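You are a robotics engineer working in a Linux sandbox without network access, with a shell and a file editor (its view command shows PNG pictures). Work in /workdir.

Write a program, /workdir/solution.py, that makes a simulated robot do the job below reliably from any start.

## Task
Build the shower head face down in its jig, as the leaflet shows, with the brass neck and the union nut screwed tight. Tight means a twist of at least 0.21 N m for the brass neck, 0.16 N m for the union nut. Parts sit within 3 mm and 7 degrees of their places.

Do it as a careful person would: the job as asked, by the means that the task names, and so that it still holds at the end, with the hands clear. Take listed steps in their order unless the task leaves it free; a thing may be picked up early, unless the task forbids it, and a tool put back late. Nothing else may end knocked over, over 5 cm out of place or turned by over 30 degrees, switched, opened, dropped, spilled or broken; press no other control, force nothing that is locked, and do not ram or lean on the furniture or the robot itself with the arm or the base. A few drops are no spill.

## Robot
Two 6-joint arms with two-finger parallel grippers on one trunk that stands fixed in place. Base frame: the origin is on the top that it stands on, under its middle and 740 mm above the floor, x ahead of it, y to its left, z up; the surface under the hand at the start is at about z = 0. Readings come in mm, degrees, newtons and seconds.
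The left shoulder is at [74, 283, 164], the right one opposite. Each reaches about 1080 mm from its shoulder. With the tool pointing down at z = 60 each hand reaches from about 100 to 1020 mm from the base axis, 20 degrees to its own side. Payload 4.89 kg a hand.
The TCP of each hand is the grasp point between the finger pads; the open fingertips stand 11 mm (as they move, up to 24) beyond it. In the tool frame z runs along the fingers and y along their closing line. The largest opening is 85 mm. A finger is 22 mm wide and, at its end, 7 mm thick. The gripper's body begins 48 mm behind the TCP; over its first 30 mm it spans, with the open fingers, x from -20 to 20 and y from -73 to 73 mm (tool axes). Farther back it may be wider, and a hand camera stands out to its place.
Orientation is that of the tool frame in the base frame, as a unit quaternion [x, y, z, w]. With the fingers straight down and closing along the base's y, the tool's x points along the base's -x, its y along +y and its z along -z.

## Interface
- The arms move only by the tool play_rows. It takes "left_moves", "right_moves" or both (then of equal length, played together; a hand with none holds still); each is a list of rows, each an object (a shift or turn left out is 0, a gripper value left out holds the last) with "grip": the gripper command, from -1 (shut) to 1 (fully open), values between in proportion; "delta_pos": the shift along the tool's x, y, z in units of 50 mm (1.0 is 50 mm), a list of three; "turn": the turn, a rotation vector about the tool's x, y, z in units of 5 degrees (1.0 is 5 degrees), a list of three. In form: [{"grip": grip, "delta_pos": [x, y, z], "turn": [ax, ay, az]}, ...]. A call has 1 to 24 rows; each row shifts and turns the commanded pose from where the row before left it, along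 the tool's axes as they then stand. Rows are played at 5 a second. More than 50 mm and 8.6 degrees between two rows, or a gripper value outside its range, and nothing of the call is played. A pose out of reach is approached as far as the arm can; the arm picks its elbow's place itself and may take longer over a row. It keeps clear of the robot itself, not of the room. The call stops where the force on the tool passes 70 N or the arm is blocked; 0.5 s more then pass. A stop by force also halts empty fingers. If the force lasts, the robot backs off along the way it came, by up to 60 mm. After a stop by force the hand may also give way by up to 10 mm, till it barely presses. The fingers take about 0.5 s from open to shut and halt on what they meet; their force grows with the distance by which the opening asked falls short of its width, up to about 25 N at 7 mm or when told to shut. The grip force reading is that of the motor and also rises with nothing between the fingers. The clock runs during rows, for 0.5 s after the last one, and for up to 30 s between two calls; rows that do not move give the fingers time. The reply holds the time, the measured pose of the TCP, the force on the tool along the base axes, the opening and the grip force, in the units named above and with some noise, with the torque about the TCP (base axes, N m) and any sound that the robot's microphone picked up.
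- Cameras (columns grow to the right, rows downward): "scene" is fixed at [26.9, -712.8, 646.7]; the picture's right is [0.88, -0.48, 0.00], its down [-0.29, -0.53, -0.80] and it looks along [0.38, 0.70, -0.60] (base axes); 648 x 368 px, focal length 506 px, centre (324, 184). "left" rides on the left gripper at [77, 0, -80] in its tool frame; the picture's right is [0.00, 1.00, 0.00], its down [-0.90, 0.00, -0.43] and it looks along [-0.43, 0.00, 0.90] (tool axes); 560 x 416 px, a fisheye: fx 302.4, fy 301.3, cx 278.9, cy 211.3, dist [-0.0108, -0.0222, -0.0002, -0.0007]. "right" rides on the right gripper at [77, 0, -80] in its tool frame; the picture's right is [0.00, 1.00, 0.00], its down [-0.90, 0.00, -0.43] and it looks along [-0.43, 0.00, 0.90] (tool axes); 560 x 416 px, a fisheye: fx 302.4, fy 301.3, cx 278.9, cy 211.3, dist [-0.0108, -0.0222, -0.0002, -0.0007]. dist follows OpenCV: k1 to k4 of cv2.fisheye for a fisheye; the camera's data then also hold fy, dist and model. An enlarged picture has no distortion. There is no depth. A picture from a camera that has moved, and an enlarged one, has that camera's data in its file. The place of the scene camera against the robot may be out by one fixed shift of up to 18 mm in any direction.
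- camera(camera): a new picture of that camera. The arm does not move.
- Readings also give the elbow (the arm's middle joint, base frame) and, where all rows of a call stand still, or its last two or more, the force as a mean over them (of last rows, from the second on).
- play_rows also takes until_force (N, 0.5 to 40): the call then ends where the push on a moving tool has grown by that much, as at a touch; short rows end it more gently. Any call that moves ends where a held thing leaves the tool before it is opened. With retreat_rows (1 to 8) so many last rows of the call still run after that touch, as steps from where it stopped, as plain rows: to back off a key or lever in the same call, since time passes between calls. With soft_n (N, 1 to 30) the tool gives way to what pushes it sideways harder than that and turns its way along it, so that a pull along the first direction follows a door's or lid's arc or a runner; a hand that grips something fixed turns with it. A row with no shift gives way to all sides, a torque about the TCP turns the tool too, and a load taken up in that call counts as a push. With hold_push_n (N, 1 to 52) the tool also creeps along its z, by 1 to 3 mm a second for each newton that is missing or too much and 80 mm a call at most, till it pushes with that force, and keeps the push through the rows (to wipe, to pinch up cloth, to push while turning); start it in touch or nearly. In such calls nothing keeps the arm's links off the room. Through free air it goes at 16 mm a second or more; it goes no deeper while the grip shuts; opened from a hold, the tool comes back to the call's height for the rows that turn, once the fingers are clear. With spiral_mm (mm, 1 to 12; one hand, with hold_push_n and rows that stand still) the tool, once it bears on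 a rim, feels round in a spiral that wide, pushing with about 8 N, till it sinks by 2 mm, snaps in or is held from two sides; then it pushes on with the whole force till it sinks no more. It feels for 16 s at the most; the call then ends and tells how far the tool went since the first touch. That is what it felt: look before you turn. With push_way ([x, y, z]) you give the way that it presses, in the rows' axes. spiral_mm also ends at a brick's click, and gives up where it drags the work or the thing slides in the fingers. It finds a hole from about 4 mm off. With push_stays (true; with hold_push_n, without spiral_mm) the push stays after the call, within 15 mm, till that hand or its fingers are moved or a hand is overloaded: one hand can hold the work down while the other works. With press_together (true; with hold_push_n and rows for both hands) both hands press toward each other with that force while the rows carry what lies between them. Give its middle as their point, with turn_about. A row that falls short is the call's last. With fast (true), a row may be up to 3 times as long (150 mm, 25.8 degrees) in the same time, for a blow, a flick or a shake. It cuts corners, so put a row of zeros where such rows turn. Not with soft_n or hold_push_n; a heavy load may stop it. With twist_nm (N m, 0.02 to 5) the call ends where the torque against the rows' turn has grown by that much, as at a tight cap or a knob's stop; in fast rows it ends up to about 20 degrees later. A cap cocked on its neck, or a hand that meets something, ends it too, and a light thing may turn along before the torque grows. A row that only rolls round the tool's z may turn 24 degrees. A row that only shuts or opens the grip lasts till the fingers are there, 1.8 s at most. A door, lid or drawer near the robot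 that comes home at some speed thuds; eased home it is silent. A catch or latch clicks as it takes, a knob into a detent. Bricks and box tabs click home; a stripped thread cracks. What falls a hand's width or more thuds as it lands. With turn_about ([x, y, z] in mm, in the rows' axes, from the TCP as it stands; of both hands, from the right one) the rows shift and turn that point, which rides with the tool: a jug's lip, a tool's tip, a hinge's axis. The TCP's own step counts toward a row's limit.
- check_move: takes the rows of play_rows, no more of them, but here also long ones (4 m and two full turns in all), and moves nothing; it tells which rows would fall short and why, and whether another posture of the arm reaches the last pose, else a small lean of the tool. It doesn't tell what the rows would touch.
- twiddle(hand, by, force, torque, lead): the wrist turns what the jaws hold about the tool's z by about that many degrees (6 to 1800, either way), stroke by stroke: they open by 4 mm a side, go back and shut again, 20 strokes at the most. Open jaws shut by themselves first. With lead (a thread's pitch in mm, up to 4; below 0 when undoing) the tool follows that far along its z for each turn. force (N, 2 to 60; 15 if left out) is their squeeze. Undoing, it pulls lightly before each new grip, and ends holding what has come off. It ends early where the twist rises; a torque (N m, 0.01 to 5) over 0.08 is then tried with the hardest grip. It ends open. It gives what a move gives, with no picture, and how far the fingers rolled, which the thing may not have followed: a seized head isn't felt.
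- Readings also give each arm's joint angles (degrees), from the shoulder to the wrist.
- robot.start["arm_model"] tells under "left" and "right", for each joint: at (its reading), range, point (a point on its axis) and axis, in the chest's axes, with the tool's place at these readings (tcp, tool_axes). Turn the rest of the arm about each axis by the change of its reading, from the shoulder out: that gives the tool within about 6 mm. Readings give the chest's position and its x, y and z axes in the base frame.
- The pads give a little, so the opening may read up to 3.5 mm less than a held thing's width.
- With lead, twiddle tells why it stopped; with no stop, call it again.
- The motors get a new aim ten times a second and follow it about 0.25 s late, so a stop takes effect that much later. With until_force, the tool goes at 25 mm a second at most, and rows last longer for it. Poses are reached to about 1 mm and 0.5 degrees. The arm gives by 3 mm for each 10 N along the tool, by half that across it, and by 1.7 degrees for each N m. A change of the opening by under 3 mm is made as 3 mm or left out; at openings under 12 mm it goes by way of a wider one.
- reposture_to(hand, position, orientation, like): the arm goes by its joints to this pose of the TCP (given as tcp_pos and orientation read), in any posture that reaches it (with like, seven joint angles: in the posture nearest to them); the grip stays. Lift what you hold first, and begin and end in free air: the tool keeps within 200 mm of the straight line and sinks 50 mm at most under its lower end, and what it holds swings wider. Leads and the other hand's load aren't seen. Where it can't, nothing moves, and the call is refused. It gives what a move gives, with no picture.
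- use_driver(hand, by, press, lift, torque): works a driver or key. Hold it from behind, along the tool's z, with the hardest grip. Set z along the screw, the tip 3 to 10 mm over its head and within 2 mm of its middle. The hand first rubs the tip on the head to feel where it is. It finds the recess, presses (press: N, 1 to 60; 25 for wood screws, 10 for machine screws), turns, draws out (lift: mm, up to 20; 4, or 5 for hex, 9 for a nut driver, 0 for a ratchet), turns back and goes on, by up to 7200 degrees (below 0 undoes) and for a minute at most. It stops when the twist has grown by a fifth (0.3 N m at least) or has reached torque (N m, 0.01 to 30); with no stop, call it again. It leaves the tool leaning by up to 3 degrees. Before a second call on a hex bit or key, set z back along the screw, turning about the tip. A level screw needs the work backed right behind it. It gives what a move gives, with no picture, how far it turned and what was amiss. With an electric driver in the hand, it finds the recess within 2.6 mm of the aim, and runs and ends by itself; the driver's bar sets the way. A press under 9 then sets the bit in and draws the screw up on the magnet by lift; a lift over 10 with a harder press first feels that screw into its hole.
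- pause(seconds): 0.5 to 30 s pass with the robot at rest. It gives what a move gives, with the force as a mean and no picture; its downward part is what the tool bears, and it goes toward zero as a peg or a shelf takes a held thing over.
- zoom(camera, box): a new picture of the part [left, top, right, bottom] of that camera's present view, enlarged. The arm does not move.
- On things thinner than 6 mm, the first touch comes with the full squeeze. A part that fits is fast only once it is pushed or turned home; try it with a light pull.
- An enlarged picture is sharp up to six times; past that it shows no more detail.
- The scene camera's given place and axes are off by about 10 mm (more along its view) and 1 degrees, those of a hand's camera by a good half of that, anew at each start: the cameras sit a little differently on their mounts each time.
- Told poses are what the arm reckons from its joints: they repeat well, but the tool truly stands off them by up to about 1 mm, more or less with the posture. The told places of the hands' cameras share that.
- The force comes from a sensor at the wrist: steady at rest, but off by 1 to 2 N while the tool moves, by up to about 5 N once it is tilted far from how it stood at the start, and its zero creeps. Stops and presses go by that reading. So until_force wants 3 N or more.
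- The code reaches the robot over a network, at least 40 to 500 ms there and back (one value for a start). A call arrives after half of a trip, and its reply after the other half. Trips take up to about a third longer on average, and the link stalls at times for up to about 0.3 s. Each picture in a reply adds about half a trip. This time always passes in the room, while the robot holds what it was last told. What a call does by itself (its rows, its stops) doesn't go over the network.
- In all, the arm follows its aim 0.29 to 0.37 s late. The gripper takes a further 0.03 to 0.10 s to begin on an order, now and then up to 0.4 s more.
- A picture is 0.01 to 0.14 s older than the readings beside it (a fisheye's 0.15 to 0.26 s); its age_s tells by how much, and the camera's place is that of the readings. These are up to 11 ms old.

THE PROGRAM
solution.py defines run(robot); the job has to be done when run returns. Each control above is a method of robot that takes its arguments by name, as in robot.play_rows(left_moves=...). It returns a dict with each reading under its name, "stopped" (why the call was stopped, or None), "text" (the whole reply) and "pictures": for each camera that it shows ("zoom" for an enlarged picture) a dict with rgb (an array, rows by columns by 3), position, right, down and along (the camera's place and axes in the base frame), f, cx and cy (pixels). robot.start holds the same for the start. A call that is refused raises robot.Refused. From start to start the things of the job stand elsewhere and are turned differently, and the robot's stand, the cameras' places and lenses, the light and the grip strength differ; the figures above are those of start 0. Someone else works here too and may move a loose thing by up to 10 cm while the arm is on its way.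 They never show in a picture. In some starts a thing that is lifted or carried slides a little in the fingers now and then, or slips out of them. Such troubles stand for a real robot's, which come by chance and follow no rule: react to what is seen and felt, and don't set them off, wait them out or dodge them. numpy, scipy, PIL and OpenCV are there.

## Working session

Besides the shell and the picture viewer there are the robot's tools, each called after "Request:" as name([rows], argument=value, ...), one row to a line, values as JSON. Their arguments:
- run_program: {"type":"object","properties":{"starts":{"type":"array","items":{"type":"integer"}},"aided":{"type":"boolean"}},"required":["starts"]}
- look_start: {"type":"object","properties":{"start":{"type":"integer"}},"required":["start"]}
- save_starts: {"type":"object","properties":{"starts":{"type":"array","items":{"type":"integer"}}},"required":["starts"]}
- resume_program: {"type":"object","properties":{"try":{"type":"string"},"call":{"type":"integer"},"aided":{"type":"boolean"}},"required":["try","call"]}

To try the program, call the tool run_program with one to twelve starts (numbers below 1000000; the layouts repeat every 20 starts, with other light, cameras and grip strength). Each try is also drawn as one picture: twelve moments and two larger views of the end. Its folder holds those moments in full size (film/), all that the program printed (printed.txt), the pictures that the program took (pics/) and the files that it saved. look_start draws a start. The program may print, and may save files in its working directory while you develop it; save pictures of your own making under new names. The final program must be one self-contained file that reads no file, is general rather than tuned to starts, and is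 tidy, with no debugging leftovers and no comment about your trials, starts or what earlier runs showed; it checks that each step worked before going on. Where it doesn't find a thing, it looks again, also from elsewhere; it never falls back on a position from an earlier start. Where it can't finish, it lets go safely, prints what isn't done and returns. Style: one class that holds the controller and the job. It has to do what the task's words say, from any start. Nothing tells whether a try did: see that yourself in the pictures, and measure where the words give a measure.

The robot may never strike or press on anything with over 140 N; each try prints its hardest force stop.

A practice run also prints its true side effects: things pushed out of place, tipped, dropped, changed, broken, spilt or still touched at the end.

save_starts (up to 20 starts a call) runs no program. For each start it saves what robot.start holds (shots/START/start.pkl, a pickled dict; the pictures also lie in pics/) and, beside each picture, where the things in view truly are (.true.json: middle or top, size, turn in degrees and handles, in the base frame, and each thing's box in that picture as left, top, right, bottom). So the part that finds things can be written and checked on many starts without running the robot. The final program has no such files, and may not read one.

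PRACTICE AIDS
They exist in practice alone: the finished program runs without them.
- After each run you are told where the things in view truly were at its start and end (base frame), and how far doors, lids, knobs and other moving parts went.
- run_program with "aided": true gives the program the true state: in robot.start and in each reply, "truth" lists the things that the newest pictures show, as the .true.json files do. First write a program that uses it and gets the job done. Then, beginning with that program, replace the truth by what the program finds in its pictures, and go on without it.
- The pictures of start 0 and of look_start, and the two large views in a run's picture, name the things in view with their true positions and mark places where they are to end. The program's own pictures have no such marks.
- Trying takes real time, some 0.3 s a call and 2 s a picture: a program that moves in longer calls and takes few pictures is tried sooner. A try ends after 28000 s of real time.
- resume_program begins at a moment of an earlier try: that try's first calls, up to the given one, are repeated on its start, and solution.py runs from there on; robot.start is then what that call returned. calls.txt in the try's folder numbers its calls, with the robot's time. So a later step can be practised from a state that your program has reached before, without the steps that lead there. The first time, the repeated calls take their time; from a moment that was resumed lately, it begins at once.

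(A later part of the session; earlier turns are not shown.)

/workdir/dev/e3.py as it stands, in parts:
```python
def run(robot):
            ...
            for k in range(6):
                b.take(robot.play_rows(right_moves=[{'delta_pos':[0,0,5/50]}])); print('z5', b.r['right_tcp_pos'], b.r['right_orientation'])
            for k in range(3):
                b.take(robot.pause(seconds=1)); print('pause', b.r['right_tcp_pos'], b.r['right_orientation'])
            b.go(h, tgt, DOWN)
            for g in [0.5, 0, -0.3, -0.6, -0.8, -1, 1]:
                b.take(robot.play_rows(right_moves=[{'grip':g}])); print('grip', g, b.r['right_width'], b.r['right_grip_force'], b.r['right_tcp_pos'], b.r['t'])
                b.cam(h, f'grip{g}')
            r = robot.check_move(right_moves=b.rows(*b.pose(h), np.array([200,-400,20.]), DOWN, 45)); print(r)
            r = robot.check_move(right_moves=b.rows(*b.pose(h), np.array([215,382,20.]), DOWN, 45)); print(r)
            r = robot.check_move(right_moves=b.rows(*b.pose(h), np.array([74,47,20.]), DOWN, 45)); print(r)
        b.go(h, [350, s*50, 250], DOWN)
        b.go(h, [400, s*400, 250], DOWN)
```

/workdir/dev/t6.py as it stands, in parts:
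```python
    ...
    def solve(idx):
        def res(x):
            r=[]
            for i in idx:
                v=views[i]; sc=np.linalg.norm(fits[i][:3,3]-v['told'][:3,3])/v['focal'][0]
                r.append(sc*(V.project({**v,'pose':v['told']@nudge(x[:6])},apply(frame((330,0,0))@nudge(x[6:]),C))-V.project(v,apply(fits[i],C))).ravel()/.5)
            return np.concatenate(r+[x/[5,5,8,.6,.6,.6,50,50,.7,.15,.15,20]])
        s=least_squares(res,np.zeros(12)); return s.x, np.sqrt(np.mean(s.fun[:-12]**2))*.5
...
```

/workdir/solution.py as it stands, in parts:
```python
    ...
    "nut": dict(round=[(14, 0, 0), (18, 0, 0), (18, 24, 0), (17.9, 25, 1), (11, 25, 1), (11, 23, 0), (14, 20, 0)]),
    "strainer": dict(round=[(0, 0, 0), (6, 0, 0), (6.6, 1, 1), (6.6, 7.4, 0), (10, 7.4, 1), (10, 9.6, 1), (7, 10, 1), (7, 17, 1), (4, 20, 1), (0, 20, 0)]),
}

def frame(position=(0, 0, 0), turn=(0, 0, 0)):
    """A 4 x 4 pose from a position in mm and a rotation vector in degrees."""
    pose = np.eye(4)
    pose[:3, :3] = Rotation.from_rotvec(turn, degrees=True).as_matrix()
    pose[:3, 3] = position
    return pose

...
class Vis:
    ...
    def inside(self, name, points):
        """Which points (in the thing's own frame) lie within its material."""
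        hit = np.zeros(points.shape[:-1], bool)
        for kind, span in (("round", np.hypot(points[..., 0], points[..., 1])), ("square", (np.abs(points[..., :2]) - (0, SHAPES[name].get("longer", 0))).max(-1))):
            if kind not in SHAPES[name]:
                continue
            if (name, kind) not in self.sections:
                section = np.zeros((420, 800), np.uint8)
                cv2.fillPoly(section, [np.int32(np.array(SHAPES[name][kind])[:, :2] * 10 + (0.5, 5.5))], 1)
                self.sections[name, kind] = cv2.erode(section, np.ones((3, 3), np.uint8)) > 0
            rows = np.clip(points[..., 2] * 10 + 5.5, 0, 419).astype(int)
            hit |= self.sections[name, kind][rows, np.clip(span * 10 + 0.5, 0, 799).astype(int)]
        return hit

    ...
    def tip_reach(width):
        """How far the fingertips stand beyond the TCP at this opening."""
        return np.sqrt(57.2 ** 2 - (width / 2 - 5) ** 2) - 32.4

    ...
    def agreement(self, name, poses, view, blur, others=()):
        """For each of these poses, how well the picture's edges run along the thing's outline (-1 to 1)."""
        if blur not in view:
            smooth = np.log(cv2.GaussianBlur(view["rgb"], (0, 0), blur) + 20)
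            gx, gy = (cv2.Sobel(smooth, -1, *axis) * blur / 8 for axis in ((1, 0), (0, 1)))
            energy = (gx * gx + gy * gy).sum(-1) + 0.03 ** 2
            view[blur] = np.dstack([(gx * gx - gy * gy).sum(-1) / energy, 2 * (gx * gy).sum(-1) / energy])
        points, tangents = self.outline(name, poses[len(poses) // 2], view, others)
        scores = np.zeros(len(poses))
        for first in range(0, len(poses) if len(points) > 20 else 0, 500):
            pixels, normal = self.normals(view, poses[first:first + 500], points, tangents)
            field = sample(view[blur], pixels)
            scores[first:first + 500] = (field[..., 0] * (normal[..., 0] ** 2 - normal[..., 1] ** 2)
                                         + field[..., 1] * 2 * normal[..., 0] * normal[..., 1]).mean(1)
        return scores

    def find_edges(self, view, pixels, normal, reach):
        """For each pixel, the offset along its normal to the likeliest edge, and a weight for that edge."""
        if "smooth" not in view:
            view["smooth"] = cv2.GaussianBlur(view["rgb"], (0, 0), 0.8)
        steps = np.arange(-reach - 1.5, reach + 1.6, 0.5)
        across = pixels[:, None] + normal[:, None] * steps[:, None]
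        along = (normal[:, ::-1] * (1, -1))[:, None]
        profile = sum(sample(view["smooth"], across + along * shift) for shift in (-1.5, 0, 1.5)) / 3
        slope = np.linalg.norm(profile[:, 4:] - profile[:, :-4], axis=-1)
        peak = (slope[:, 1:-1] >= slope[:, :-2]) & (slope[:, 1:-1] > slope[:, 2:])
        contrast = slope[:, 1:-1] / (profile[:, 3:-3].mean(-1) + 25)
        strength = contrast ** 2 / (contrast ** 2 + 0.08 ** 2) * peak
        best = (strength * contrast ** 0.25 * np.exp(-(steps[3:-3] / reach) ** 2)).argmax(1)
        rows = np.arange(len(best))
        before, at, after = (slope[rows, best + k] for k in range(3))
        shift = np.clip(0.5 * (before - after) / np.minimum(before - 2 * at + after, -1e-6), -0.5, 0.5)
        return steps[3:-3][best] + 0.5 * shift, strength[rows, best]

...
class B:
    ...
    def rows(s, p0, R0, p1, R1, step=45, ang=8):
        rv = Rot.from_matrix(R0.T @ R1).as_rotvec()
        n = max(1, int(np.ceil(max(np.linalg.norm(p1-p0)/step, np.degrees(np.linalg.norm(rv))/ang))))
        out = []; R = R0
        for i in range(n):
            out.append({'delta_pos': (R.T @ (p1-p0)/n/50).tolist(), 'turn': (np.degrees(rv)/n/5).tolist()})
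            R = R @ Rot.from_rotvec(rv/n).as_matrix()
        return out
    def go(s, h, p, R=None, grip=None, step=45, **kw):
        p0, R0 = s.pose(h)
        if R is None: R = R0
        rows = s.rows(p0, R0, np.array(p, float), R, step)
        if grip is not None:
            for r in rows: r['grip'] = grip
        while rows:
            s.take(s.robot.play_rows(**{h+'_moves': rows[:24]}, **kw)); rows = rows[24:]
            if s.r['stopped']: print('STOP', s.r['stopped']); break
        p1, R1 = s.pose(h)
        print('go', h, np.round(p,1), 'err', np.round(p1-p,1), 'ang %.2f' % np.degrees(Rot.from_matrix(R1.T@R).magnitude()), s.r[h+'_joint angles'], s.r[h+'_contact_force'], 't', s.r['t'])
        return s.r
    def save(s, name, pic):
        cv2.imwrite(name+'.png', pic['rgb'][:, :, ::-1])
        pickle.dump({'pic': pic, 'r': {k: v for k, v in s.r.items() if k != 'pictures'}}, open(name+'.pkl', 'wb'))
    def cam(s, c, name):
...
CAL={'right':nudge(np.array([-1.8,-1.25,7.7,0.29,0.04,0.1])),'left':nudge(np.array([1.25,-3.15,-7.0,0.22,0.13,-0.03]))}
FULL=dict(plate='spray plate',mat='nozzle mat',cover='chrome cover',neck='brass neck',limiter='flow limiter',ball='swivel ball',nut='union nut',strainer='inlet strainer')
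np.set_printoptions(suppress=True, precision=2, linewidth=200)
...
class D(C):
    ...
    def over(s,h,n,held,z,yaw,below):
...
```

View /workdir/tmp/m.png

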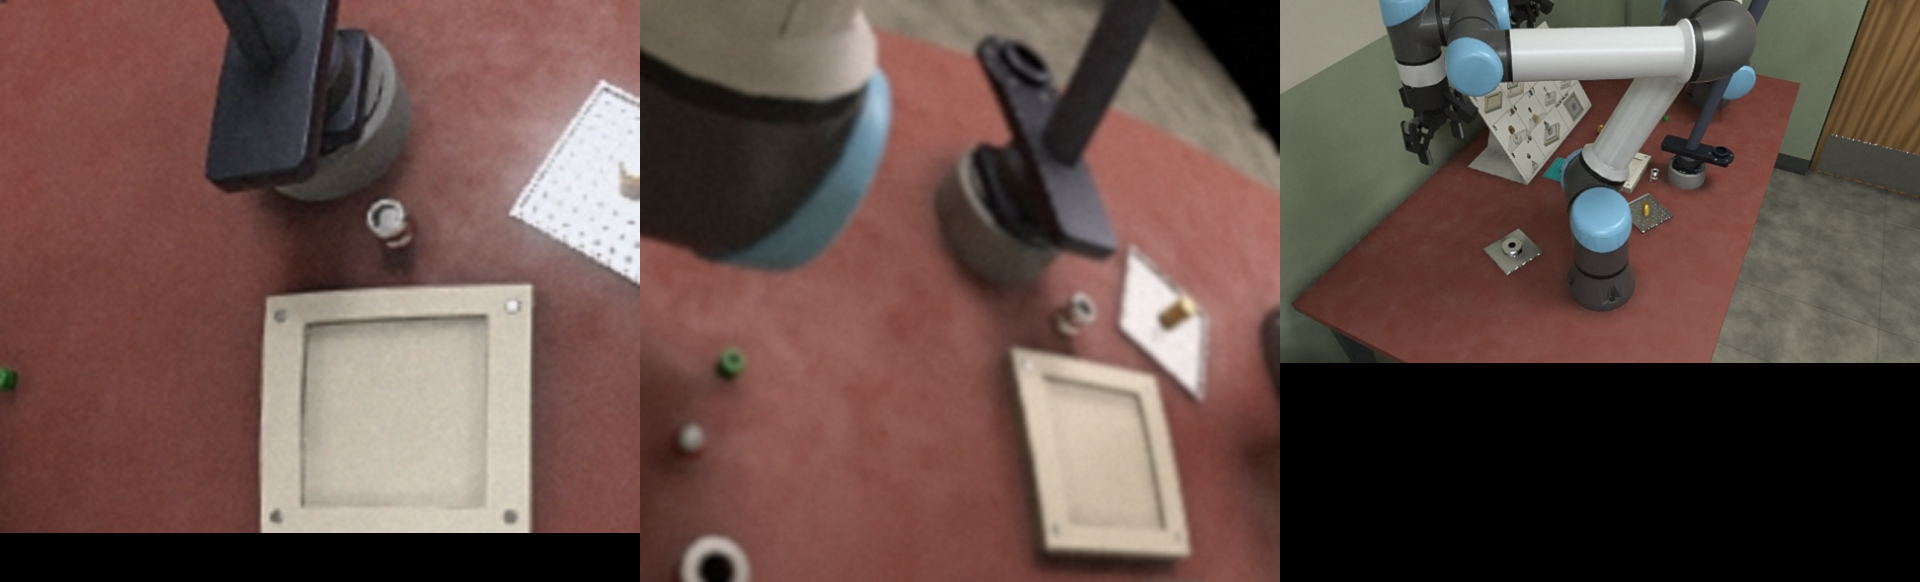

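```bash
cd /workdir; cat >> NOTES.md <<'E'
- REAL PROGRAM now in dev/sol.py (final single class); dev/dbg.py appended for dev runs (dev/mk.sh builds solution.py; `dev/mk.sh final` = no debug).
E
cat > dev/sol.py <<'E'
"""Builds the shower head face down in its jig.

The hand cameras find the jig, the leaflet and the parts by fitting models of their edges to enlarged pictures.
Each part is taken by the nearer hand, measured in the fingers, lined up over the jig, pressed home and inspected.
A part that can't be taken from straight above, or that has fallen over, is first stood on a free spot.
Lengths are in mm, angles in degrees, and poses are 4 x 4 matrices in the base frame.
"""
import cv2
import numpy as np
from numpy.linalg import inv, norm
from scipy import ndimage
from scipy.optimize import least_squares
from scipy.spatial.transform import Rotation

# The parts in the leaflet's order.  Heights are those of the part's foot over the table: `entry` where it may first
# meet what is built, `rest` where a push leaves it and `seat` where it ends.  `tip` is the height of the fingertips
# over the foot, `width` the opening they hold it with, and `twist` how tight it is screwed (N m).
PARTS = {
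    "plate": dict(label="spray plate", entry=17, rest=12, seat=12, tip=11.5, width=18),
    "mat": dict(label="nozzle mat", entry=50.5, rest=15, seat=15, tip=4, width=28),
    "cover": dict(label="chrome cover", entry=50.5, rest=20.3, seat=20.3, tip=9.5, width=48),
    "neck": dict(label="brass neck", entry=50.5, rest=46.7, seat=42, tip=2.5, width=31.5, twist=0.21),
    "limiter": dict(label="flow limiter", entry=65, rest=56, seat=56, tip=9.7, width=13.6),
    "ball": dict(label="swivel ball", entry=73, rest=64.5, seat=64.5, tip=16.4, width=20.1),
    "nut": dict(label="union nut", entry=97.5, rest=61.7, seat=57, tip=4, width=37.7, twist=0.16),
    "strainer": dict(label="inlet strainer", entry=97.5, rest=90, seat=90, tip=10.2, width=13.3),
}
SQUARE_PARTS = ("plate", "mat", "cover")
THREAD_PITCH = 1.5

# Half sections, with the origin in the middle of the foot.  `round` is turned about z and `square` is swept round
# a square (`longer` along y); each lists (radius or half width, height, whether that corner shows as an edge).
# `dots` gives the height and radius of the nozzles.
SHAPES = {
    "jig": dict(square=[(0, 0, 0), (68.2, 0, 1), (68.2, 17, 1), (0, 17, 0)], longer=7.0),
    "plate": dict(round=[(0, 3, 0), (9, 3, 0), (9, 37, 1), (7.6, 38.5, 1), (0, 38.5, 0)],
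                  square=[(0, 0, 0), (50, 0, 0), (50, 7.6, 1), (47.7, 7.6, 1), (46, 3, 0), (0, 3, 0)],
                  dots=(3.2, 1.75)),
    "mat": dict(round=[(9.5, 0, 0), (15, 0, 0), (15, 12.5, 1), (14, 13.5, 0), (9.5, 13.5, 1)],
                square=[(15, 0, 0), (45.6, 0, 0), (45.6, 3, 1), (15, 3, 0)], dots=(3.1, 1.9)),
    "cover": dict(round=[(9.5, 0, 0), (24, 0, 0), (24, 19.6, 1), (22, 21.6, 1), (9.5, 21.6, 1)],
                  square=[(24, 0, 0), (50, 0, 0), (50, 2, 1), (24, 2, 0)]),
    "neck": dict(round=[(0, 0, 0), (15, 0, 0), (15, 13, 0), (13.9, 13.5, 0), (13.9, 22, 1), (12.9, 23, 1),
                        (8.6, 23, 1), (7.4, 21.8, 1), (7.4, 14, 0), (0, 14, 0)]),
    "limiter": dict(round=[(0, 0, 0), (6, 0, 0), (7, 1, 1), (7, 3.2, 1), (7, 4.8, 1), (7, 16, 1), (6, 17, 1),
                           (4, 17.2, 1), (0, 17.2, 0)]),
    "ball": dict(round=[(0, 0, 0), (9, 0, 0), (12.5, 9, 0), (10, 15.5, 1), (10, 26.5, 0), (10.4, 26.7, 1),
                        (10.4, 32.1, 1), (9.5, 33, 1), (8.1, 33, 1), (7, 31.8, 1), (7, 24.5, 0), (0, 24.5, 0)]),
    "nut": dict(round=[(14, 0, 0), (18, 0, 0), (18, 24, 0), (17.9, 25, 1), (11, 25, 1), (11, 23, 0), (14, 20, 0)]),
    "strainer": dict(round=[(0, 0, 0), (6, 0, 0), (6.6, 1, 1), (6.6, 7.4, 0), (10, 7.4, 1), (10, 9.6, 1),
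                            (7, 10, 1), (7, 17, 1), (4, 20, 1), (0, 20, 0)]),
}
JIG_HEIGHT = 17
GOOD_FIT = 0.36  # the share of a model's outline that has to be found in the picture

SIDES = {"left": 1, "right": -1}
WRIST_LENGTH = 242  # from the TCP back to the middle of the wrist
ARM_OFFSET = 137  # from the plane that an arm swings in to its wrist and shoulder
NEAREST_WRIST = 268  # the least distance of a wrist from its arm's base
CARRY_HEIGHT = 52
SURVEY_HEIGHT = 340
SURVEY_VIEWS = ((400, 60, 12), (420, 340, 12), (260, 150, 20), (380, 400, 35))  # x, y to the hand's side, lean
PARKING = (380, 400)

CELL = 2.0
PLAN = np.stack(np.meshgrid(np.arange(-100, 760, CELL), np.arange(-760, 760, CELL), [8.0], indexing="ij"), -1)[:, :, 0]


def frame(position=(0, 0, 0), turn=(0, 0, 0)):
    """The pose with this position and rotation vector; stacks of them give a stack of poses."""
    position, turn = np.broadcast_arrays(np.asarray(position, float), np.asarray(turn, float))
    pose = np.tile(np.eye(4), position.shape[:-1] + (1, 1))
    pose[..., :3, :3] = Rotation.from_rotvec(turn.copy(), degrees=True).as_matrix()
    pose[..., :3, 3] = position
    return pose


def as_pose(step):
    return frame(step[..., :3], step[..., 3:])


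def as_step(pose):
    return np.r_[pose[:3, 3], Rotation.from_matrix(pose[:3, :3]).as_rotvec(degrees=True)]


def apply(pose, points):
    shift = pose[..., None, :3, 3] if pose.ndim > 2 else pose[:3, 3]
    return np.asarray(points, float) @ np.swapaxes(pose[..., :3, :3], -1, -2) + shift


def raised(pose, height):
    return frame((0, 0, height)) @ pose


def wrap(angle, period=360):
    return (angle + period / 2) % period - period / 2


def heading_of(pose):
    """The direction at right angles to the pose's y axis, seen from above."""
    return np.degrees(np.arctan2(-pose[0, 1], pose[1, 1]))


def tilt_of(pose):
    return np.degrees(np.arccos(np.clip(pose[2, 2], -1, 1)))


def hand_pose(position, heading=0.0, lean=0.0):
    """A tool pose with a level closing line; the wrist leans toward the heading, and the camera sits opposite."""
    return frame(position, (0, 0, heading)) @ frame(turn=(0, 180 + lean, 0))


def lean_of(tool):
    fingers = (frame(turn=(0, 0, -heading_of(tool))) @ tool)[:3, 2]
    return np.degrees(np.arctan2(-fingers[0], -fingers[2]))


def tip_reach(width):
    """How far the fingertips stand beyond the TCP at this opening."""
    return np.sqrt(57.2 ** 2 - (width / 2 - 5) ** 2) - 32.4


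def prism(pose, low, high, half=(0, 0), radius=0):
    """A solid between two heights of a pose; its section is a rectangle grown by a radius."""
    return pose @ frame((0, 0, (low + high) / 2)), np.array([*half, (high - low) / 2], float), radius


def rod(start, end, radius):
    way = np.subtract(end, start, dtype=float)
    turn = Rotation.align_vectors([way], [(0, 0, 1)])[0].as_rotvec(degrees=True)
    return prism(frame(start, turn), 0, norm(way), radius=radius)


def distance(points, solids):
    """From each point to the nearest solid; below zero inside one."""
    nearest = np.full(points.shape[:-1], np.inf)
    for pose, half, radius in solids:
        beyond = np.abs(apply(inv(pose), points)) - half
        across = norm(np.maximum(beyond[..., :2], 0), axis=-1) + np.minimum(beyond[..., :2].max(-1), 0) - radius
        gap = np.hypot(np.maximum(across, 0), np.maximum(beyond[..., 2], 0))
        nearest = np.minimum(nearest, gap + np.minimum(np.maximum(across, beyond[..., 2]), 0))
    return nearest


def extent(name, kind=None):
    """The greatest radius (or half width) and height of a shape, or of one kind of its sections."""
    return np.max([corner[:2] for key in ([kind] if kind else ("round", "square"))
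                   for corner in SHAPES[name].get(key, [])], axis=0)


def sample(image, pixels):
    pixels = pixels.astype(np.float32)
    return cv2.remap(image, pixels[..., 0], pixels[..., 1], cv2.INTER_LINEAR, borderMode=cv2.BORDER_REPLICATE)


def project(view, points):
    local = (points - view["pose"][:3, 3]) @ view["pose"][:3, :3]
    if view["dist"] is None:
        return local[..., :2] / np.maximum(local[..., 2:], 1) * view["focal"] + view["centre"]
    off = np.maximum(norm(local[..., :2], axis=-1, keepdims=True), 1e-9)
    angle = np.arctan2(off, local[..., 2:])
    bent = angle * np.polyval([*view["dist"][::-1], 1], np.minimum(angle, 1.3) ** 2)
    return local[..., :2] / off * bent * view["focal"] + view["centre"]


class ShowerHeadBuilder:
    """The controller and the job.  A step that went wrong raises InterruptedError and is tried again;
    RuntimeError means that the job can't go on."""

    def __init__(self, robot):
        self.robot = robot
        self.readings = dict(robot.start)
        self.bases = {hand: np.array(robot.start["arm_model"][hand]["point"][0][:2], float) for hand in SIDES}
        self.mounts = {hand: np.eye(4) for hand in SIDES}  # each camera's true pose in its told one
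        self.lenses = {}  # each hand camera's latest whole view
        self.sections = {}
        self.jig = None
        self.furniture = [prism(frame(), 0, 52, radius=53), prism(frame(), 50, 85, (48, 24)),
                          prism(frame((-27, 0, 0)), 83, 106, (113, 30)), rod((15, 0, 100), (-110, 0, 600), 24),
                          *[prism(frame((*base, 0)), 0, 230, radius=76) for base in self.bases.values()]]
        self.loose = {}  # the pose of each part that is known to lie somewhere
        self.fit_quality = {}
        self.last_seen = {}
        self.built = {}
        self.hand = "right"  # the hand at work
        self.held = None  # the name of the part in that hand, and its pose in the tool frame

    # ---------------------------------------------------------------- the robot's controls

    def call(self, control, **arguments):
        try:
            reply = getattr(self.robot, control)(**arguments)
        except self.robot.Refused as refusal:
            raise InterruptedError(f"{control} was refused: {refusal}") from refusal
        self.readings.update(reply)
        return reply

    def reading(self, name):
        return self.readings[f"{self.hand}_{name}"]

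    def tool(self, hand=None):
        hand = hand or self.hand
        turn = Rotation.from_quat(self.readings[f"{hand}_orientation"]).as_rotvec(degrees=True)
        return frame(self.readings[f"{hand}_tcp_pos"], turn)

    def play(self, rows, **options):
        """Plays rows on the working hand, and tells whether they ended early at a touch that was asked for."""
        for first in range(0, len(rows), 24):
            stopped = self.call("play_rows", **{f"{self.hand}_moves": rows[first:first + 24]}, **options)["stopped"]
            self.check_hold(stopped)
            if stopped and not options:
                raise InterruptedError(stopped)
            if stopped:
                return True
        return False

    def check_hold(self, stopped=None):
        if self.held and (self.reading("width") < PARTS[self.held[0]]["width"] - 7 or "left the tool" in (stopped or "")):
            self.last_seen[self.held[0]] = (self.tool() @ self.held[1])[:3, 3]
            self.held = None
            raise InterruptedError("it slipped out of the fingers")

    def rows_through(self, poses, pace, turn=8):
        rows, last = [], self.tool()
        for pose in poses:
            start, step = last, as_step(inv(last) @ pose)
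            count = int(np.ceil(max(norm(step[:3]) / pace, norm(step[3:]) / turn, 1)))
            for share in np.arange(1, count + 1) / count:
                reached = start @ as_pose(step * share)
                row, last = as_step(inv(last) @ reached), reached
                rows.append({"delta_pos": (row[:3] / 50).tolist(), "turn": (row[3:] / 5).tolist()})
        return rows

    def move(self, *poses, pace=30):
        self.play(self.rows_through(poses, pace) + [{}])
        if norm((inv(self.tool()) @ poses[-1])[:3, 3]) > 8:
            raise InterruptedError("the arm fell short of its goal")

    def rise(self, height):
        self.move(raised(self.tool(), height), pace=20)

    def feel_to(self, pose, force=4):
        """Goes to a pose, gently; gives the distance that was left where something was touched."""
        touched = self.play(self.rows_through([pose], 4), until_force=force)
        return norm((inv(self.tool()) @ pose)[:3, 3]) if touched else 0.0

    def grip(self, width):
        self.play([{"grip": float(np.clip(width / 42.5 - 1, -1, 1))}])

    def let_go(self):
        name, held = self.held
        self.held = None
        self.note(name, self.tool() @ held)
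        self.grip(self.reading("width") + 16)
        self.rise(45)

    # ---------------------------------------------------------------- moving clear of things

    def solids_of(self, name, pose):
        solids = []
        if "round" in SHAPES[name]:
            radius, height = extent(name, "round")
            solids.append(prism(pose, 0, height, radius=radius + 1))
        if "square" in SHAPES[name]:
            half, height = extent(name, "square")
            solids.append(prism(pose, 0, height, (half, half + SHAPES[name].get("longer", 0))))
        return solids

    def obstacles(self, without=()):
        things = {"jig": self.jig, **self.built, **self.loose}
        return self.furniture + [solid for name, pose in things.items() if pose is not None and name not in without
                                 for solid in self.solids_of(name, pose)]

    @staticmethod
    def hull_of(name):
        """Points on the outside of a part, in its own frame."""
        angle = np.radians(np.arange(0, 360, 15))
        circle = np.c_[np.cos(angle), np.sin(angle)]
        outlines = {"round": circle, "square": circle / np.abs(circle).max(1, keepdims=True)}
        return np.vstack([np.c_[outline * size, np.full(len(angle), z)] for kind, outline in outlines.items()
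                          for size, z, _ in SHAPES[name].get(kind, [])])

    def spheres(self, width):
        """The hand at this opening, with what it holds, as spheres (x, y, z, radius) in the tool frame."""
        tip, half = tip_reach(width), width / 2
        spheres = [(x, side * (half + 4 + 0.25 * back), tip - back, 4 + 0.1 * back)
                   for x in (-7, 0, 7) for side in (-1, 1) for back in (4, 12, 20, 28, 38)]
        spheres += [(x, y * min(half + out, 66), z, 11) for x in (-9, 9) for y in (-1, -0.6, -0.2, 0.2, 0.6, 1)
                    for out, z in ((18, -28), (36, -45), (45, -60), (45, -76))]
        spheres += [(x, y, -100, 20) for x in (-38, 55, 80) for y in (-10, 10)]
        spheres += [(0, 0, -z, 40 if z < 200 else 56) for z in range(105, 300, 25)]
        if self.held:
            spheres += [(*point, 0) for point in apply(self.held[1], self.hull_of(self.held[0]))]
        return np.array(spheres)

    @staticmethod
    def clearances(poses, spheres, solids):
        return (distance(apply(np.array(poses), spheres[:, :3]), solids) - spheres[:, 3]).min(-1)

    @staticmethod
    def lowest(pose, spheres):
        return (apply(pose, spheres[:, :3])[:, 2] - spheres[:, 3]).min()

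    def bearing(self, hand, radius, azimuth):
        """The direction that an arm points in when its wrist stands at this place round its base."""
        return azimuth + SIDES[hand] * np.degrees(np.arcsin(min(ARM_OFFSET / radius, 1)))

    def posture(self, hand, tool):
        """The radius and azimuth of the wrist round its base, and the roll and lean of the tool."""
        x, y = apply(tool, (0, 0, -WRIST_LENGTH))[:2] - self.bases[hand]
        radius, azimuth = np.hypot(x, y), np.degrees(np.arctan2(y, x))
        return np.array([radius, azimuth, wrap(heading_of(tool) - self.bearing(hand, radius, azimuth)), lean_of(tool)])

    def route(self, goal, spheres, floor, bulge):
        """Tool poses up from where it is, round the arm's base with everything above `floor`, and down to the goal."""
        start = self.tool()
        first, last = self.posture(self.hand, start), self.posture(self.hand, goal)
        change = np.abs(last - first)
        length = np.hypot(change[0] + 2 * abs(bulge), np.radians(change[1]) * max(first[0], last[0]))
        crossing = []
        for share in np.linspace(0, 1, int(max(length / 20, (change[1:].sum()) / 6)) + 2):
            radius, azimuth, roll, lean = first + share * (last - first)
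            radius = max(radius + bulge * np.sin(np.pi * share), min(first[0], last[0], NEAREST_WRIST))
            wrist = self.bases[self.hand] + radius * np.array([np.cos(np.radians(azimuth)), np.sin(np.radians(azimuth))])
            pose = hand_pose((*wrist, 0), self.bearing(self.hand, radius, azimuth) + roll, lean)
            pose = pose @ frame((0, 0, WRIST_LENGTH))
            ramps = [end[2, 3] - max(norm(end[:2, 3] - pose[:2, 3]) - 90, 0) for end in (start, goal)]
            crossing.append(raised(pose, max(floor - self.lowest(pose, spheres), max(ramps) - pose[2, 3])))
        up, down = (np.arange(0, over[2, 3] - end[2, 3], 20) for end, over in ((start, crossing[0]), (goal, crossing[-1])))
        return [raised(start, z) for z in up] + crossing + [raised(goal, z) for z in down[:0:-1]] + [goal]

    def in_reach(self, poses):
        picked = [poses[k] for k in np.unique(np.linspace(0, len(poses) - 1, 22).round().astype(int))]
        rows = self.rows_through(picked, pace=2000, turn=180)
        return "every row is in reach" in self.call("check_move", **{f"{self.hand}_moves": rows})["text"]

    def travel(self, goal, then=()):
        """Takes the lowest clear way to a goal from which the poses `then` are in reach; False if there is none."""
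        spheres, solids, refused = self.spheres(self.reading("width")), self.obstacles(), 0
        for floor in CARRY_HEIGHT + np.array([0, 25, 60, 120, 240]):
            for bulge in (0, -60, 60, -130, 130):
                way = self.route(goal, spheres, floor, bulge)
                room = self.clearances(way, spheres, solids)
                away = [norm(np.array(way)[:, :2, 3] - end[:2, 3], axis=1) for end in (way[0], goal)]
                if (room < np.minimum(np.minimum(room[0] + 0.1 * away[0], room[-1] + 0.1 * away[1]) - 1.5, 11)).any():
                    continue
                if self.in_reach(way + list(then)):
                    self.move(*way[1:])
                    return True
                refused += 1
                if refused == 3:
                    return False
        return False

    def travel_to_best(self, options, hover=0):
        """Goes to `hover` above the cheapest of these (cost, tool pose) that can be reached, and gives that pose."""
        for cost, pose in sorted(options, key=lambda option: option[0])[:20]:
            if cost < np.inf and self.travel(raised(pose, hover), [pose]):
                return pose
        raise InterruptedError("the hand found no clear way")

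    def cost_of(self, poses, spheres, solids):
        """How awkward a tool pose is, with the others on its way in; infinite where it can't be taken."""
        radius, _, roll, _ = self.posture(self.hand, poses[0])
        if radius < NEAREST_WRIST or abs(roll) > 160:
            return np.inf
        room = self.clearances(poses, spheres, solids).min()
        cramped = 4 * max(14 - room, 0) + 30 * max(5 - room, 0) + max(290 - radius, 0) / 2
        return np.inf if room < 1 else cramped + abs(roll) / 15 + max(abs(roll) - 130, 0)

    def go_above(self, place, height, headings, lean=0):
        """Brings the TCP over a place, in the handiest of these headings."""
        spheres, solids = self.spheres(self.reading("width")), self.obstacles()
        poses = [hand_pose((*place[:2], height), heading, lean) for heading in headings]
        self.travel_to_best([(self.cost_of([pose], spheres, solids), pose) for pose in poses])

    def park(self):
        goal = hand_pose((PARKING[0], SIDES[self.hand] * PARKING[1], SURVEY_HEIGHT))
        if norm(goal[:3, 3] - self.tool()[:3, 3]) > 30:
            self.travel_to_best([(0, goal)])

    def use(self, hand):
        if hand != self.hand:
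            self.park()
            self.hand = hand

    # ---------------------------------------------------------------- fitting models to pictures

    def view_of(self, picture):
        axes = np.column_stack([picture[key] for key in ("right", "down", "along")])
        told = frame(picture["position"], Rotation.from_matrix(axes).as_rotvec(degrees=True))
        return dict(rgb=picture["rgb"].astype(np.float32), told=told, pose=told @ self.mounts[self.hand],
                    focal=np.array([picture["f"], picture.get("fy", picture["f"])]), dist=picture.get("dist"),
                    centre=np.array([picture["cx"], picture["cy"]]), tool=self.tool(), width=self.reading("width"))

    def picture(self):
        self.lenses[self.hand] = self.view_of(self.call("camera", camera=self.hand)["pictures"][self.hand])
        return self.lenses[self.hand]

    def zoom(self, points):
        """An enlarged view that holds these points."""
        lens = self.lenses[self.hand]
        now = dict(lens, pose=self.tool() @ inv(lens["tool"]) @ lens["told"] @ self.mounts[self.hand])
        pixels, size = project(now, np.asarray(points)), np.array(lens["rgb"].shape[1::-1])
        half = np.clip(np.ptp(pixels, axis=0).max() / 2 + 4, 36, size.min() / 2)
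        middle = np.clip((pixels.min(0) + pixels.max(0)) / 2, half, size - half)
        box = [int(edge) for edge in (*middle - half, *middle + half)]
        return self.view_of(self.call("zoom", camera=self.hand, box=box)["pictures"]["zoom"])

    def zoom_on(self, *things, margin=8):
        """An enlarged view of these (name, pose)."""
        points = np.vstack([apply(pose, self.hull_of(name)) for name, pose in things])
        return self.zoom(points[:, None].repeat(6, 1).reshape(-1, 3) + np.tile(np.r_[np.eye(3), -np.eye(3)] * margin, (len(points), 1)))

    def inside(self, name, points):
        """Which points (in the thing's own frame) lie within its material."""
        shape, hit = SHAPES[name], np.zeros(points.shape[:-1], bool)
        for kind in {"round", "square"} & set(shape):
            if (name, kind) not in self.sections:
                section = np.zeros((420, 800), np.uint8)
                cv2.fillPoly(section, [np.int32(np.array(shape[kind])[:, :2] * 10 + (0.5, 5.5))], 1)
                self.sections[name, kind] = cv2.erode(section, np.ones((3, 3), np.uint8)) > 0
            x, y, z = np.moveaxis(points, -1, 0)
            span = np.hypot(x, y) if kind == "round" else np.maximum(np.abs(x), np.abs(y) - shape.get("longer", 0))
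            hit |= self.sections[name, kind][np.clip(z * 10 + 5.5, 0, 419).astype(int),
                                             np.clip(span * 10 + 0.5, 0, 799).astype(int)]
        return hit

    @staticmethod
    def behind_hand(view, points):
        """Which points the gripper hides from its own camera."""
        to_tool = inv(view["tool"])
        eye, points = apply(to_tool, view["pose"][:3, 3]), apply(to_tool, points)
        hidden = np.zeros(points.shape[:-1], bool)
        for x in (20, 11.5, 6, 0, -6, -11.5, -20):
            share = (eye[0] - x) / np.maximum(eye[0] - points[..., 0], 1e-6)
            y, z = (eye[k] + share * (points[..., k] - eye[k]) for k in (1, 2))
            back, out = tip_reach(view["width"]) - z, np.abs(y) - view["width"] / 2
            finger = (abs(x) < 12) & (back > -1) & (out > 0) & (out < 9 + 0.4 * back)
            linkage = (back > 33) & (out > min(0, 10 - view["width"] / 2) * (back - 33) / 30) & (np.abs(y) < 77)
            hidden |= (share < 1) & (finger | linkage | (z < -44))
        return hidden

    def outline(self, name, pose, view, others):
        """Points and tangents (in the thing's own frame) along those of its edges that this view shows."""
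        shape, eye, pieces = SHAPES[name], apply(inv(pose), view["pose"][:3, 3]), []

        def ring(middle, radius, count):
            angle = np.linspace(0, 2 * np.pi, count, endpoint=False)
            spoke = np.c_[np.cos(angle), np.sin(angle), np.zeros(count)]
            pieces.append(np.c_[middle + radius * spoke, np.cross((0, 0, 1), spoke)])

        def line(start, end, count):
            way = np.subtract(end, start)
            pieces.append(np.c_[start + np.outer(np.linspace(0.04, 0.96, count), way), np.tile(way / norm(way), (count, 1))])

        profile = shape.get("round", [])
        for (radius0, z0, _), (radius, z, shows) in zip(profile, profile[1:]):
            if shows:
                ring((0, 0, z), radius, 48)
            for side in (-1, 1) if shows and radius0 == radius and z > z0 + 4 else ():
                angle = np.arctan2(eye[1], eye[0]) + side * np.arccos(min(radius / np.hypot(*eye[:2]), 1))
                x, y = radius * np.cos(angle), radius * np.sin(angle)
                line((x, y, z0), (x, y, z), 8)
        for half, z, shows in shape.get("square", []):
            corners = np.array([(1, 1), (-1, 1), (-1, -1), (1, -1), (1, 1)]) * (half, half + shape.get("longer", 0))
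            for start, end in zip(corners, corners[1:]) if shows else ():
                line((*start, z), (*end, z), 30)
        for x, y in np.mgrid[-40:41:10, -40:41:10].reshape(2, -1).T if "dots" in shape else ():
            if np.hypot(x, y) > 17:
                ring((x, y, shape["dots"][0]), shape["dots"][1], 4)
        points, tangents = np.hsplit(np.vstack(pieces), 2)

        towards = (eye - points) / norm(eye - points, axis=1, keepdims=True)
        rays = points[:, None] + towards[:, None] * np.r_[0.3:3:0.3, 3:70:0.8, 70:130:2][:, None]
        hidden = self.inside(name, rays).any(1) | self.behind_hand(view, apply(pose, points))
        for other, place in others:
            hidden |= self.inside(other, apply(inv(place) @ pose, rays)).any(1)
        pixels = project(view, apply(pose, points))
        hidden |= ((pixels < 4) | (pixels > np.array(view["rgb"].shape[1::-1]) - 5)).any(1)
        return points[~hidden], tangents[~hidden]

    @staticmethod
    def normals(view, pose, points, tangents):
        pixels = project(view, apply(pose, points))
        along = project(view, apply(pose, points + 0.05 * tangents)) - pixels
        along /= np.maximum(norm(along, axis=-1, keepdims=True), 1e-9)
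        return pixels, np.stack([along[..., 1], -along[..., 0]], -1)

    def agreement(self, name, poses, view, blur, others):
        """For each of these poses, how well the picture's edges run along the thing's outline (-1 to 1)."""
        if blur not in view:
            smooth = np.log(cv2.GaussianBlur(view["rgb"], (0, 0), blur) + 20)
            gx, gy = (cv2.Sobel(smooth, -1, *axis) * blur / 8 for axis in ((1, 0), (0, 1)))
            energy = (gx * gx + gy * gy).sum(-1) + 0.03 ** 2
            view[blur] = np.dstack([(gx * gx - gy * gy).sum(-1) / energy, 2 * (gx * gy).sum(-1) / energy])
        points, tangents = self.outline(name, poses[len(poses) // 2], view, others)
        scores = np.zeros(len(poses))
        for first in range(0, len(poses) if len(points) > 20 else 0, 500):
            pixels, normal = self.normals(view, poses[first:first + 500], points, tangents)
            field, (nx, ny) = sample(view[blur], pixels), np.moveaxis(normal, -1, 0)
            scores[first:first + 500] = (field[..., 0] * (nx * nx - ny * ny) + field[..., 1] * 2 * nx * ny).mean(1)
        return scores

    @staticmethod
    def find_edges(view, pixels, normal, reach):
        """For each pixel, the offset along its normal to the likeliest edge, and a weight for that edge."""
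        if "smooth" not in view:
            view["smooth"] = cv2.GaussianBlur(view["rgb"], (0, 0), 0.8)
        steps = np.arange(-reach - 1.5, reach + 1.6, 0.5)
        across = pixels[:, None] + normal[:, None] * steps[:, None]
        along = (normal[:, ::-1] * (1, -1))[:, None]
        profile = sum(sample(view["smooth"], across + along * shift) for shift in (-1.5, 0, 1.5)) / 3
        slope = norm(profile[:, 4:] - profile[:, :-4], axis=-1)
        peak = (slope[:, 1:-1] >= slope[:, :-2]) & (slope[:, 1:-1] > slope[:, 2:])
        contrast = slope[:, 1:-1] / (profile[:, 3:-3].mean(-1) + 25)
        strength = contrast ** 2 / (contrast ** 2 + 0.08 ** 2) * peak
        best = (strength * contrast ** 0.25 * np.exp(-(steps[3:-3] / reach) ** 2)).argmax(1)
        rows = np.arange(len(best))
        before, at, after = (slope[rows, best + k] for k in range(3))
        shift = np.clip(0.5 * (before - after) / np.minimum(before - 2 * at + after, -1e-6), -0.5, 0.5)
        return steps[3:-3][best] + 0.5 * shift, strength[rows, best]

    def refine(self, name, views, axes, offset, step, spread, reaches, others):
        """Pulls the pose axes @ step @ offset onto the pictures' edges; gives the step and the share of outline found."""
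        outlines = [(view, *self.outline(name, axes @ as_pose(step) @ offset, view, others)) for view in views]
        outlines = [outline for outline in outlines if len(outline[1]) > 20]
        if not outlines:
            return step, 0.0
        for reach in reaches:
            poses, found = axes @ as_pose(step + np.r_[np.zeros((1, 6)), np.eye(6) * 0.01]) @ offset, []
            for view, points, tangents in outlines:
                pixels, normal = self.normals(view, poses[0], points, tangents)
                slopes = ((project(view, apply(poses[1:], points)) - pixels) * normal).sum(-1).T / 0.01
                found.append((slopes, *self.find_edges(view, pixels, normal, reach)))
            slopes, gaps, strength = (np.concatenate(column) for column in zip(*found))
            change = np.zeros(6)
            for scale in (reach, reach / 2, reach / 4):
                weight = strength / (1 + ((gaps - slopes @ change) / scale) ** 2) ** 2 / (0.5 * reach) ** 2
                change = np.linalg.solve(slopes.T * weight @ slopes + np.diag(spread ** -2.0),
                                         slopes.T * weight @ gaps - step / spread ** 2)
            step = step + change
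        return step, float(np.mean(strength * np.exp(-(gaps - slopes @ change) ** 2 / 1.5)))

    def locate(self, name, views, expected, spans, spread, others=(), axes=None):
        """Finds a thing's pose and the quality of that fit.  `spans` are searched round the expected pose and `spread`
        is how far it is likely to be off, both along and about `axes` (level ones at its middle, unless given)."""
        size, height = extent(name)
        if axes is None:
            axes = frame(apply(expected, (0, 0, height / 2)), (0, 0, heading_of(expected)))
        offset, spans, spread = inv(axes) @ expected, np.array(spans, float), np.array(spread, float)
        pixel = norm(axes[:3, 3] - views[0]["pose"][:3, 3]) / views[0]["focal"][0]
        unit, blur = np.r_[1, 1, 1.3, np.full(3, 57 / size)] * pixel, 2.0
        while np.prod(2 * np.ceil(spans / (1.5 * blur * unit)) + 1) > 5000:
            blur += 1
        ticks = [np.linspace(-span, span, 2 * int(np.ceil(span / (1.5 * blur * u))) + 1) for span, u in zip(spans, unit)]
        steps = np.stack(np.meshgrid(*ticks, indexing="ij"), -1).reshape(-1, 6)
        scores = sum(self.agreement(name, axes @ as_pose(steps) @ offset, view, blur, others) for view in views)
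        reaches, fits = [reach for reach in (2 * blur, 1.4 * blur, blur) if reach > 4] + [4, 3, 2, 2], []
        while len(fits) < 5 and scores.max() > -np.inf:
            start = steps[scores.argmax()]
            fits.append(self.refine(name, views, axes, offset, start, spread, reaches, others))
            scores[(np.abs(steps - start) < 2.2 * blur * unit).all(1)] = -np.inf
        step, quality = self.refine(name, views, axes, offset, max(fits, key=lambda fit: fit[1])[0], spread, (3, 2, 2), others)
        return axes @ as_pose(step) @ offset, quality

    # ---------------------------------------------------------------- finding things

    def from_above(self, view, solids):
        """The view drawn onto the plan of the table, and where it shows the table's level past these solids."""
        pixels, eye = project(view, PLAN), view["pose"][:3, 3]
        seen = ((pixels > 2) & (pixels < np.array(view["rgb"].shape[1::-1]) - 3)).all(-1)
        seen &= (norm(pixels - view["centre"], axis=-1) < 0.96 * view["focal"][0])
        seen = np.uint8(seen & ~ndimage.maximum_filter(self.behind_hand(view, PLAN), 25))
        angle = np.radians(np.arange(11, 360, 22.5))
        circle = np.c_[np.cos(angle), np.sin(angle)]
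        for pose, half, radius in solids:
            section = np.sign(circle) * half[:2] + circle * (radius + 6)
            corners = np.vstack([apply(pose, np.c_[section, np.full(len(circle), z)]) for z in np.linspace(-1, 1, 9) * half[2]])
            corners = corners[corners[:, 2] < eye[2] - 25]
            if len(corners):
                shadow = eye[:2] + (corners - eye)[:, :2] * (eye[2] - PLAN[0, 0, 2]) / (eye[2] - corners[:, 2:])
                cv2.fillConvexPoly(seen, cv2.convexHull(np.int32((shadow - PLAN[0, 0, :2])[:, ::-1] / CELL)), 0)
        return sample(cv2.GaussianBlur(view["rgb"], (0, 0), 0.8), pixels), seen > 0

    def arm_links(self):
        links = []
        for hand, base in self.bases.items():
            bearing = np.radians(self.bearing(hand, *self.posture(hand, self.tool(hand))[:2]))
            inward = SIDES[hand] * np.array([np.sin(bearing), -np.cos(bearing), 0])
            hub = np.r_[base, self.readings["chest position"][2]]
            links += [rod(hub, hub + 205 * inward, 66),
                      rod(hub + ARM_OFFSET * inward, self.readings[f"{hand}_elbow"] + ARM_OFFSET * inward, 60)]
        return links

    @staticmethod
    def redness(colours):
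        """The table is red, and nothing large on it is."""
        return (colours[..., 0] - colours[..., 1]) / (colours.sum(-1) + 30)

    @staticmethod
    def match(patch, half, headings, open_behind=False):
        """How well a rectangle of this half size matches the patches at each place of the plan, and its heading."""
        x, y = (np.indices((2 * int(norm(half) / CELL) + 21,) * 2) - int(norm(half) / CELL) - 10) * CELL
        scores = []
        for heading in np.radians(headings):
            along, across = x * np.cos(heading) + y * np.sin(heading), y * np.cos(heading) - x * np.sin(heading)
            out = np.maximum(np.abs(along) - half[0], np.abs(across) - half[1])
            border = (out > 0) & (out < 12) & ((along < half[0]) | (not open_behind))
            kernel = (out <= 0) / (out <= 0).sum() - border / border.sum()
            scores.append(cv2.filter2D(np.float32(patch), -1, kernel, borderType=cv2.BORDER_CONSTANT))
        return np.max(scores, 0), np.asarray(headings)[np.argmax(scores, 0)]

    @staticmethod
    def peaks(score, least, apart):
        cells = np.argwhere((score == ndimage.maximum_filter(score, int(2 * apart / CELL))) & (score > least))
        return sorted(map(tuple, cells), key=lambda cell: -score[cell])

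    def go_to_survey_view(self, x, y, lean):
        return self.travel(hand_pose((x, SIDES[self.hand] * y, SURVEY_HEIGHT), 0, lean))

    def find_furniture(self):
        """Finds the jig, the leaflet and the table's edges, beyond which walls may stand."""
        for self.hand in SIDES:
            self.move(raised(self.tool(), max(SURVEY_HEIGHT - self.tool()[2, 3], 0)))
        for self.hand in SIDES:
            self.park()
        reddest = np.full(PLAN.shape[:2], -np.inf)
        for views in (SURVEY_VIEWS[:2], SURVEY_VIEWS[2:]):
            for hand in SIDES:
                self.use(hand)
                for view in views:
                    if self.go_to_survey_view(*view):
                        colours, seen = self.from_above(self.picture(), self.furniture + self.arm_links())
                        reddest = np.where(seen, np.maximum(reddest, self.redness(colours)), reddest)
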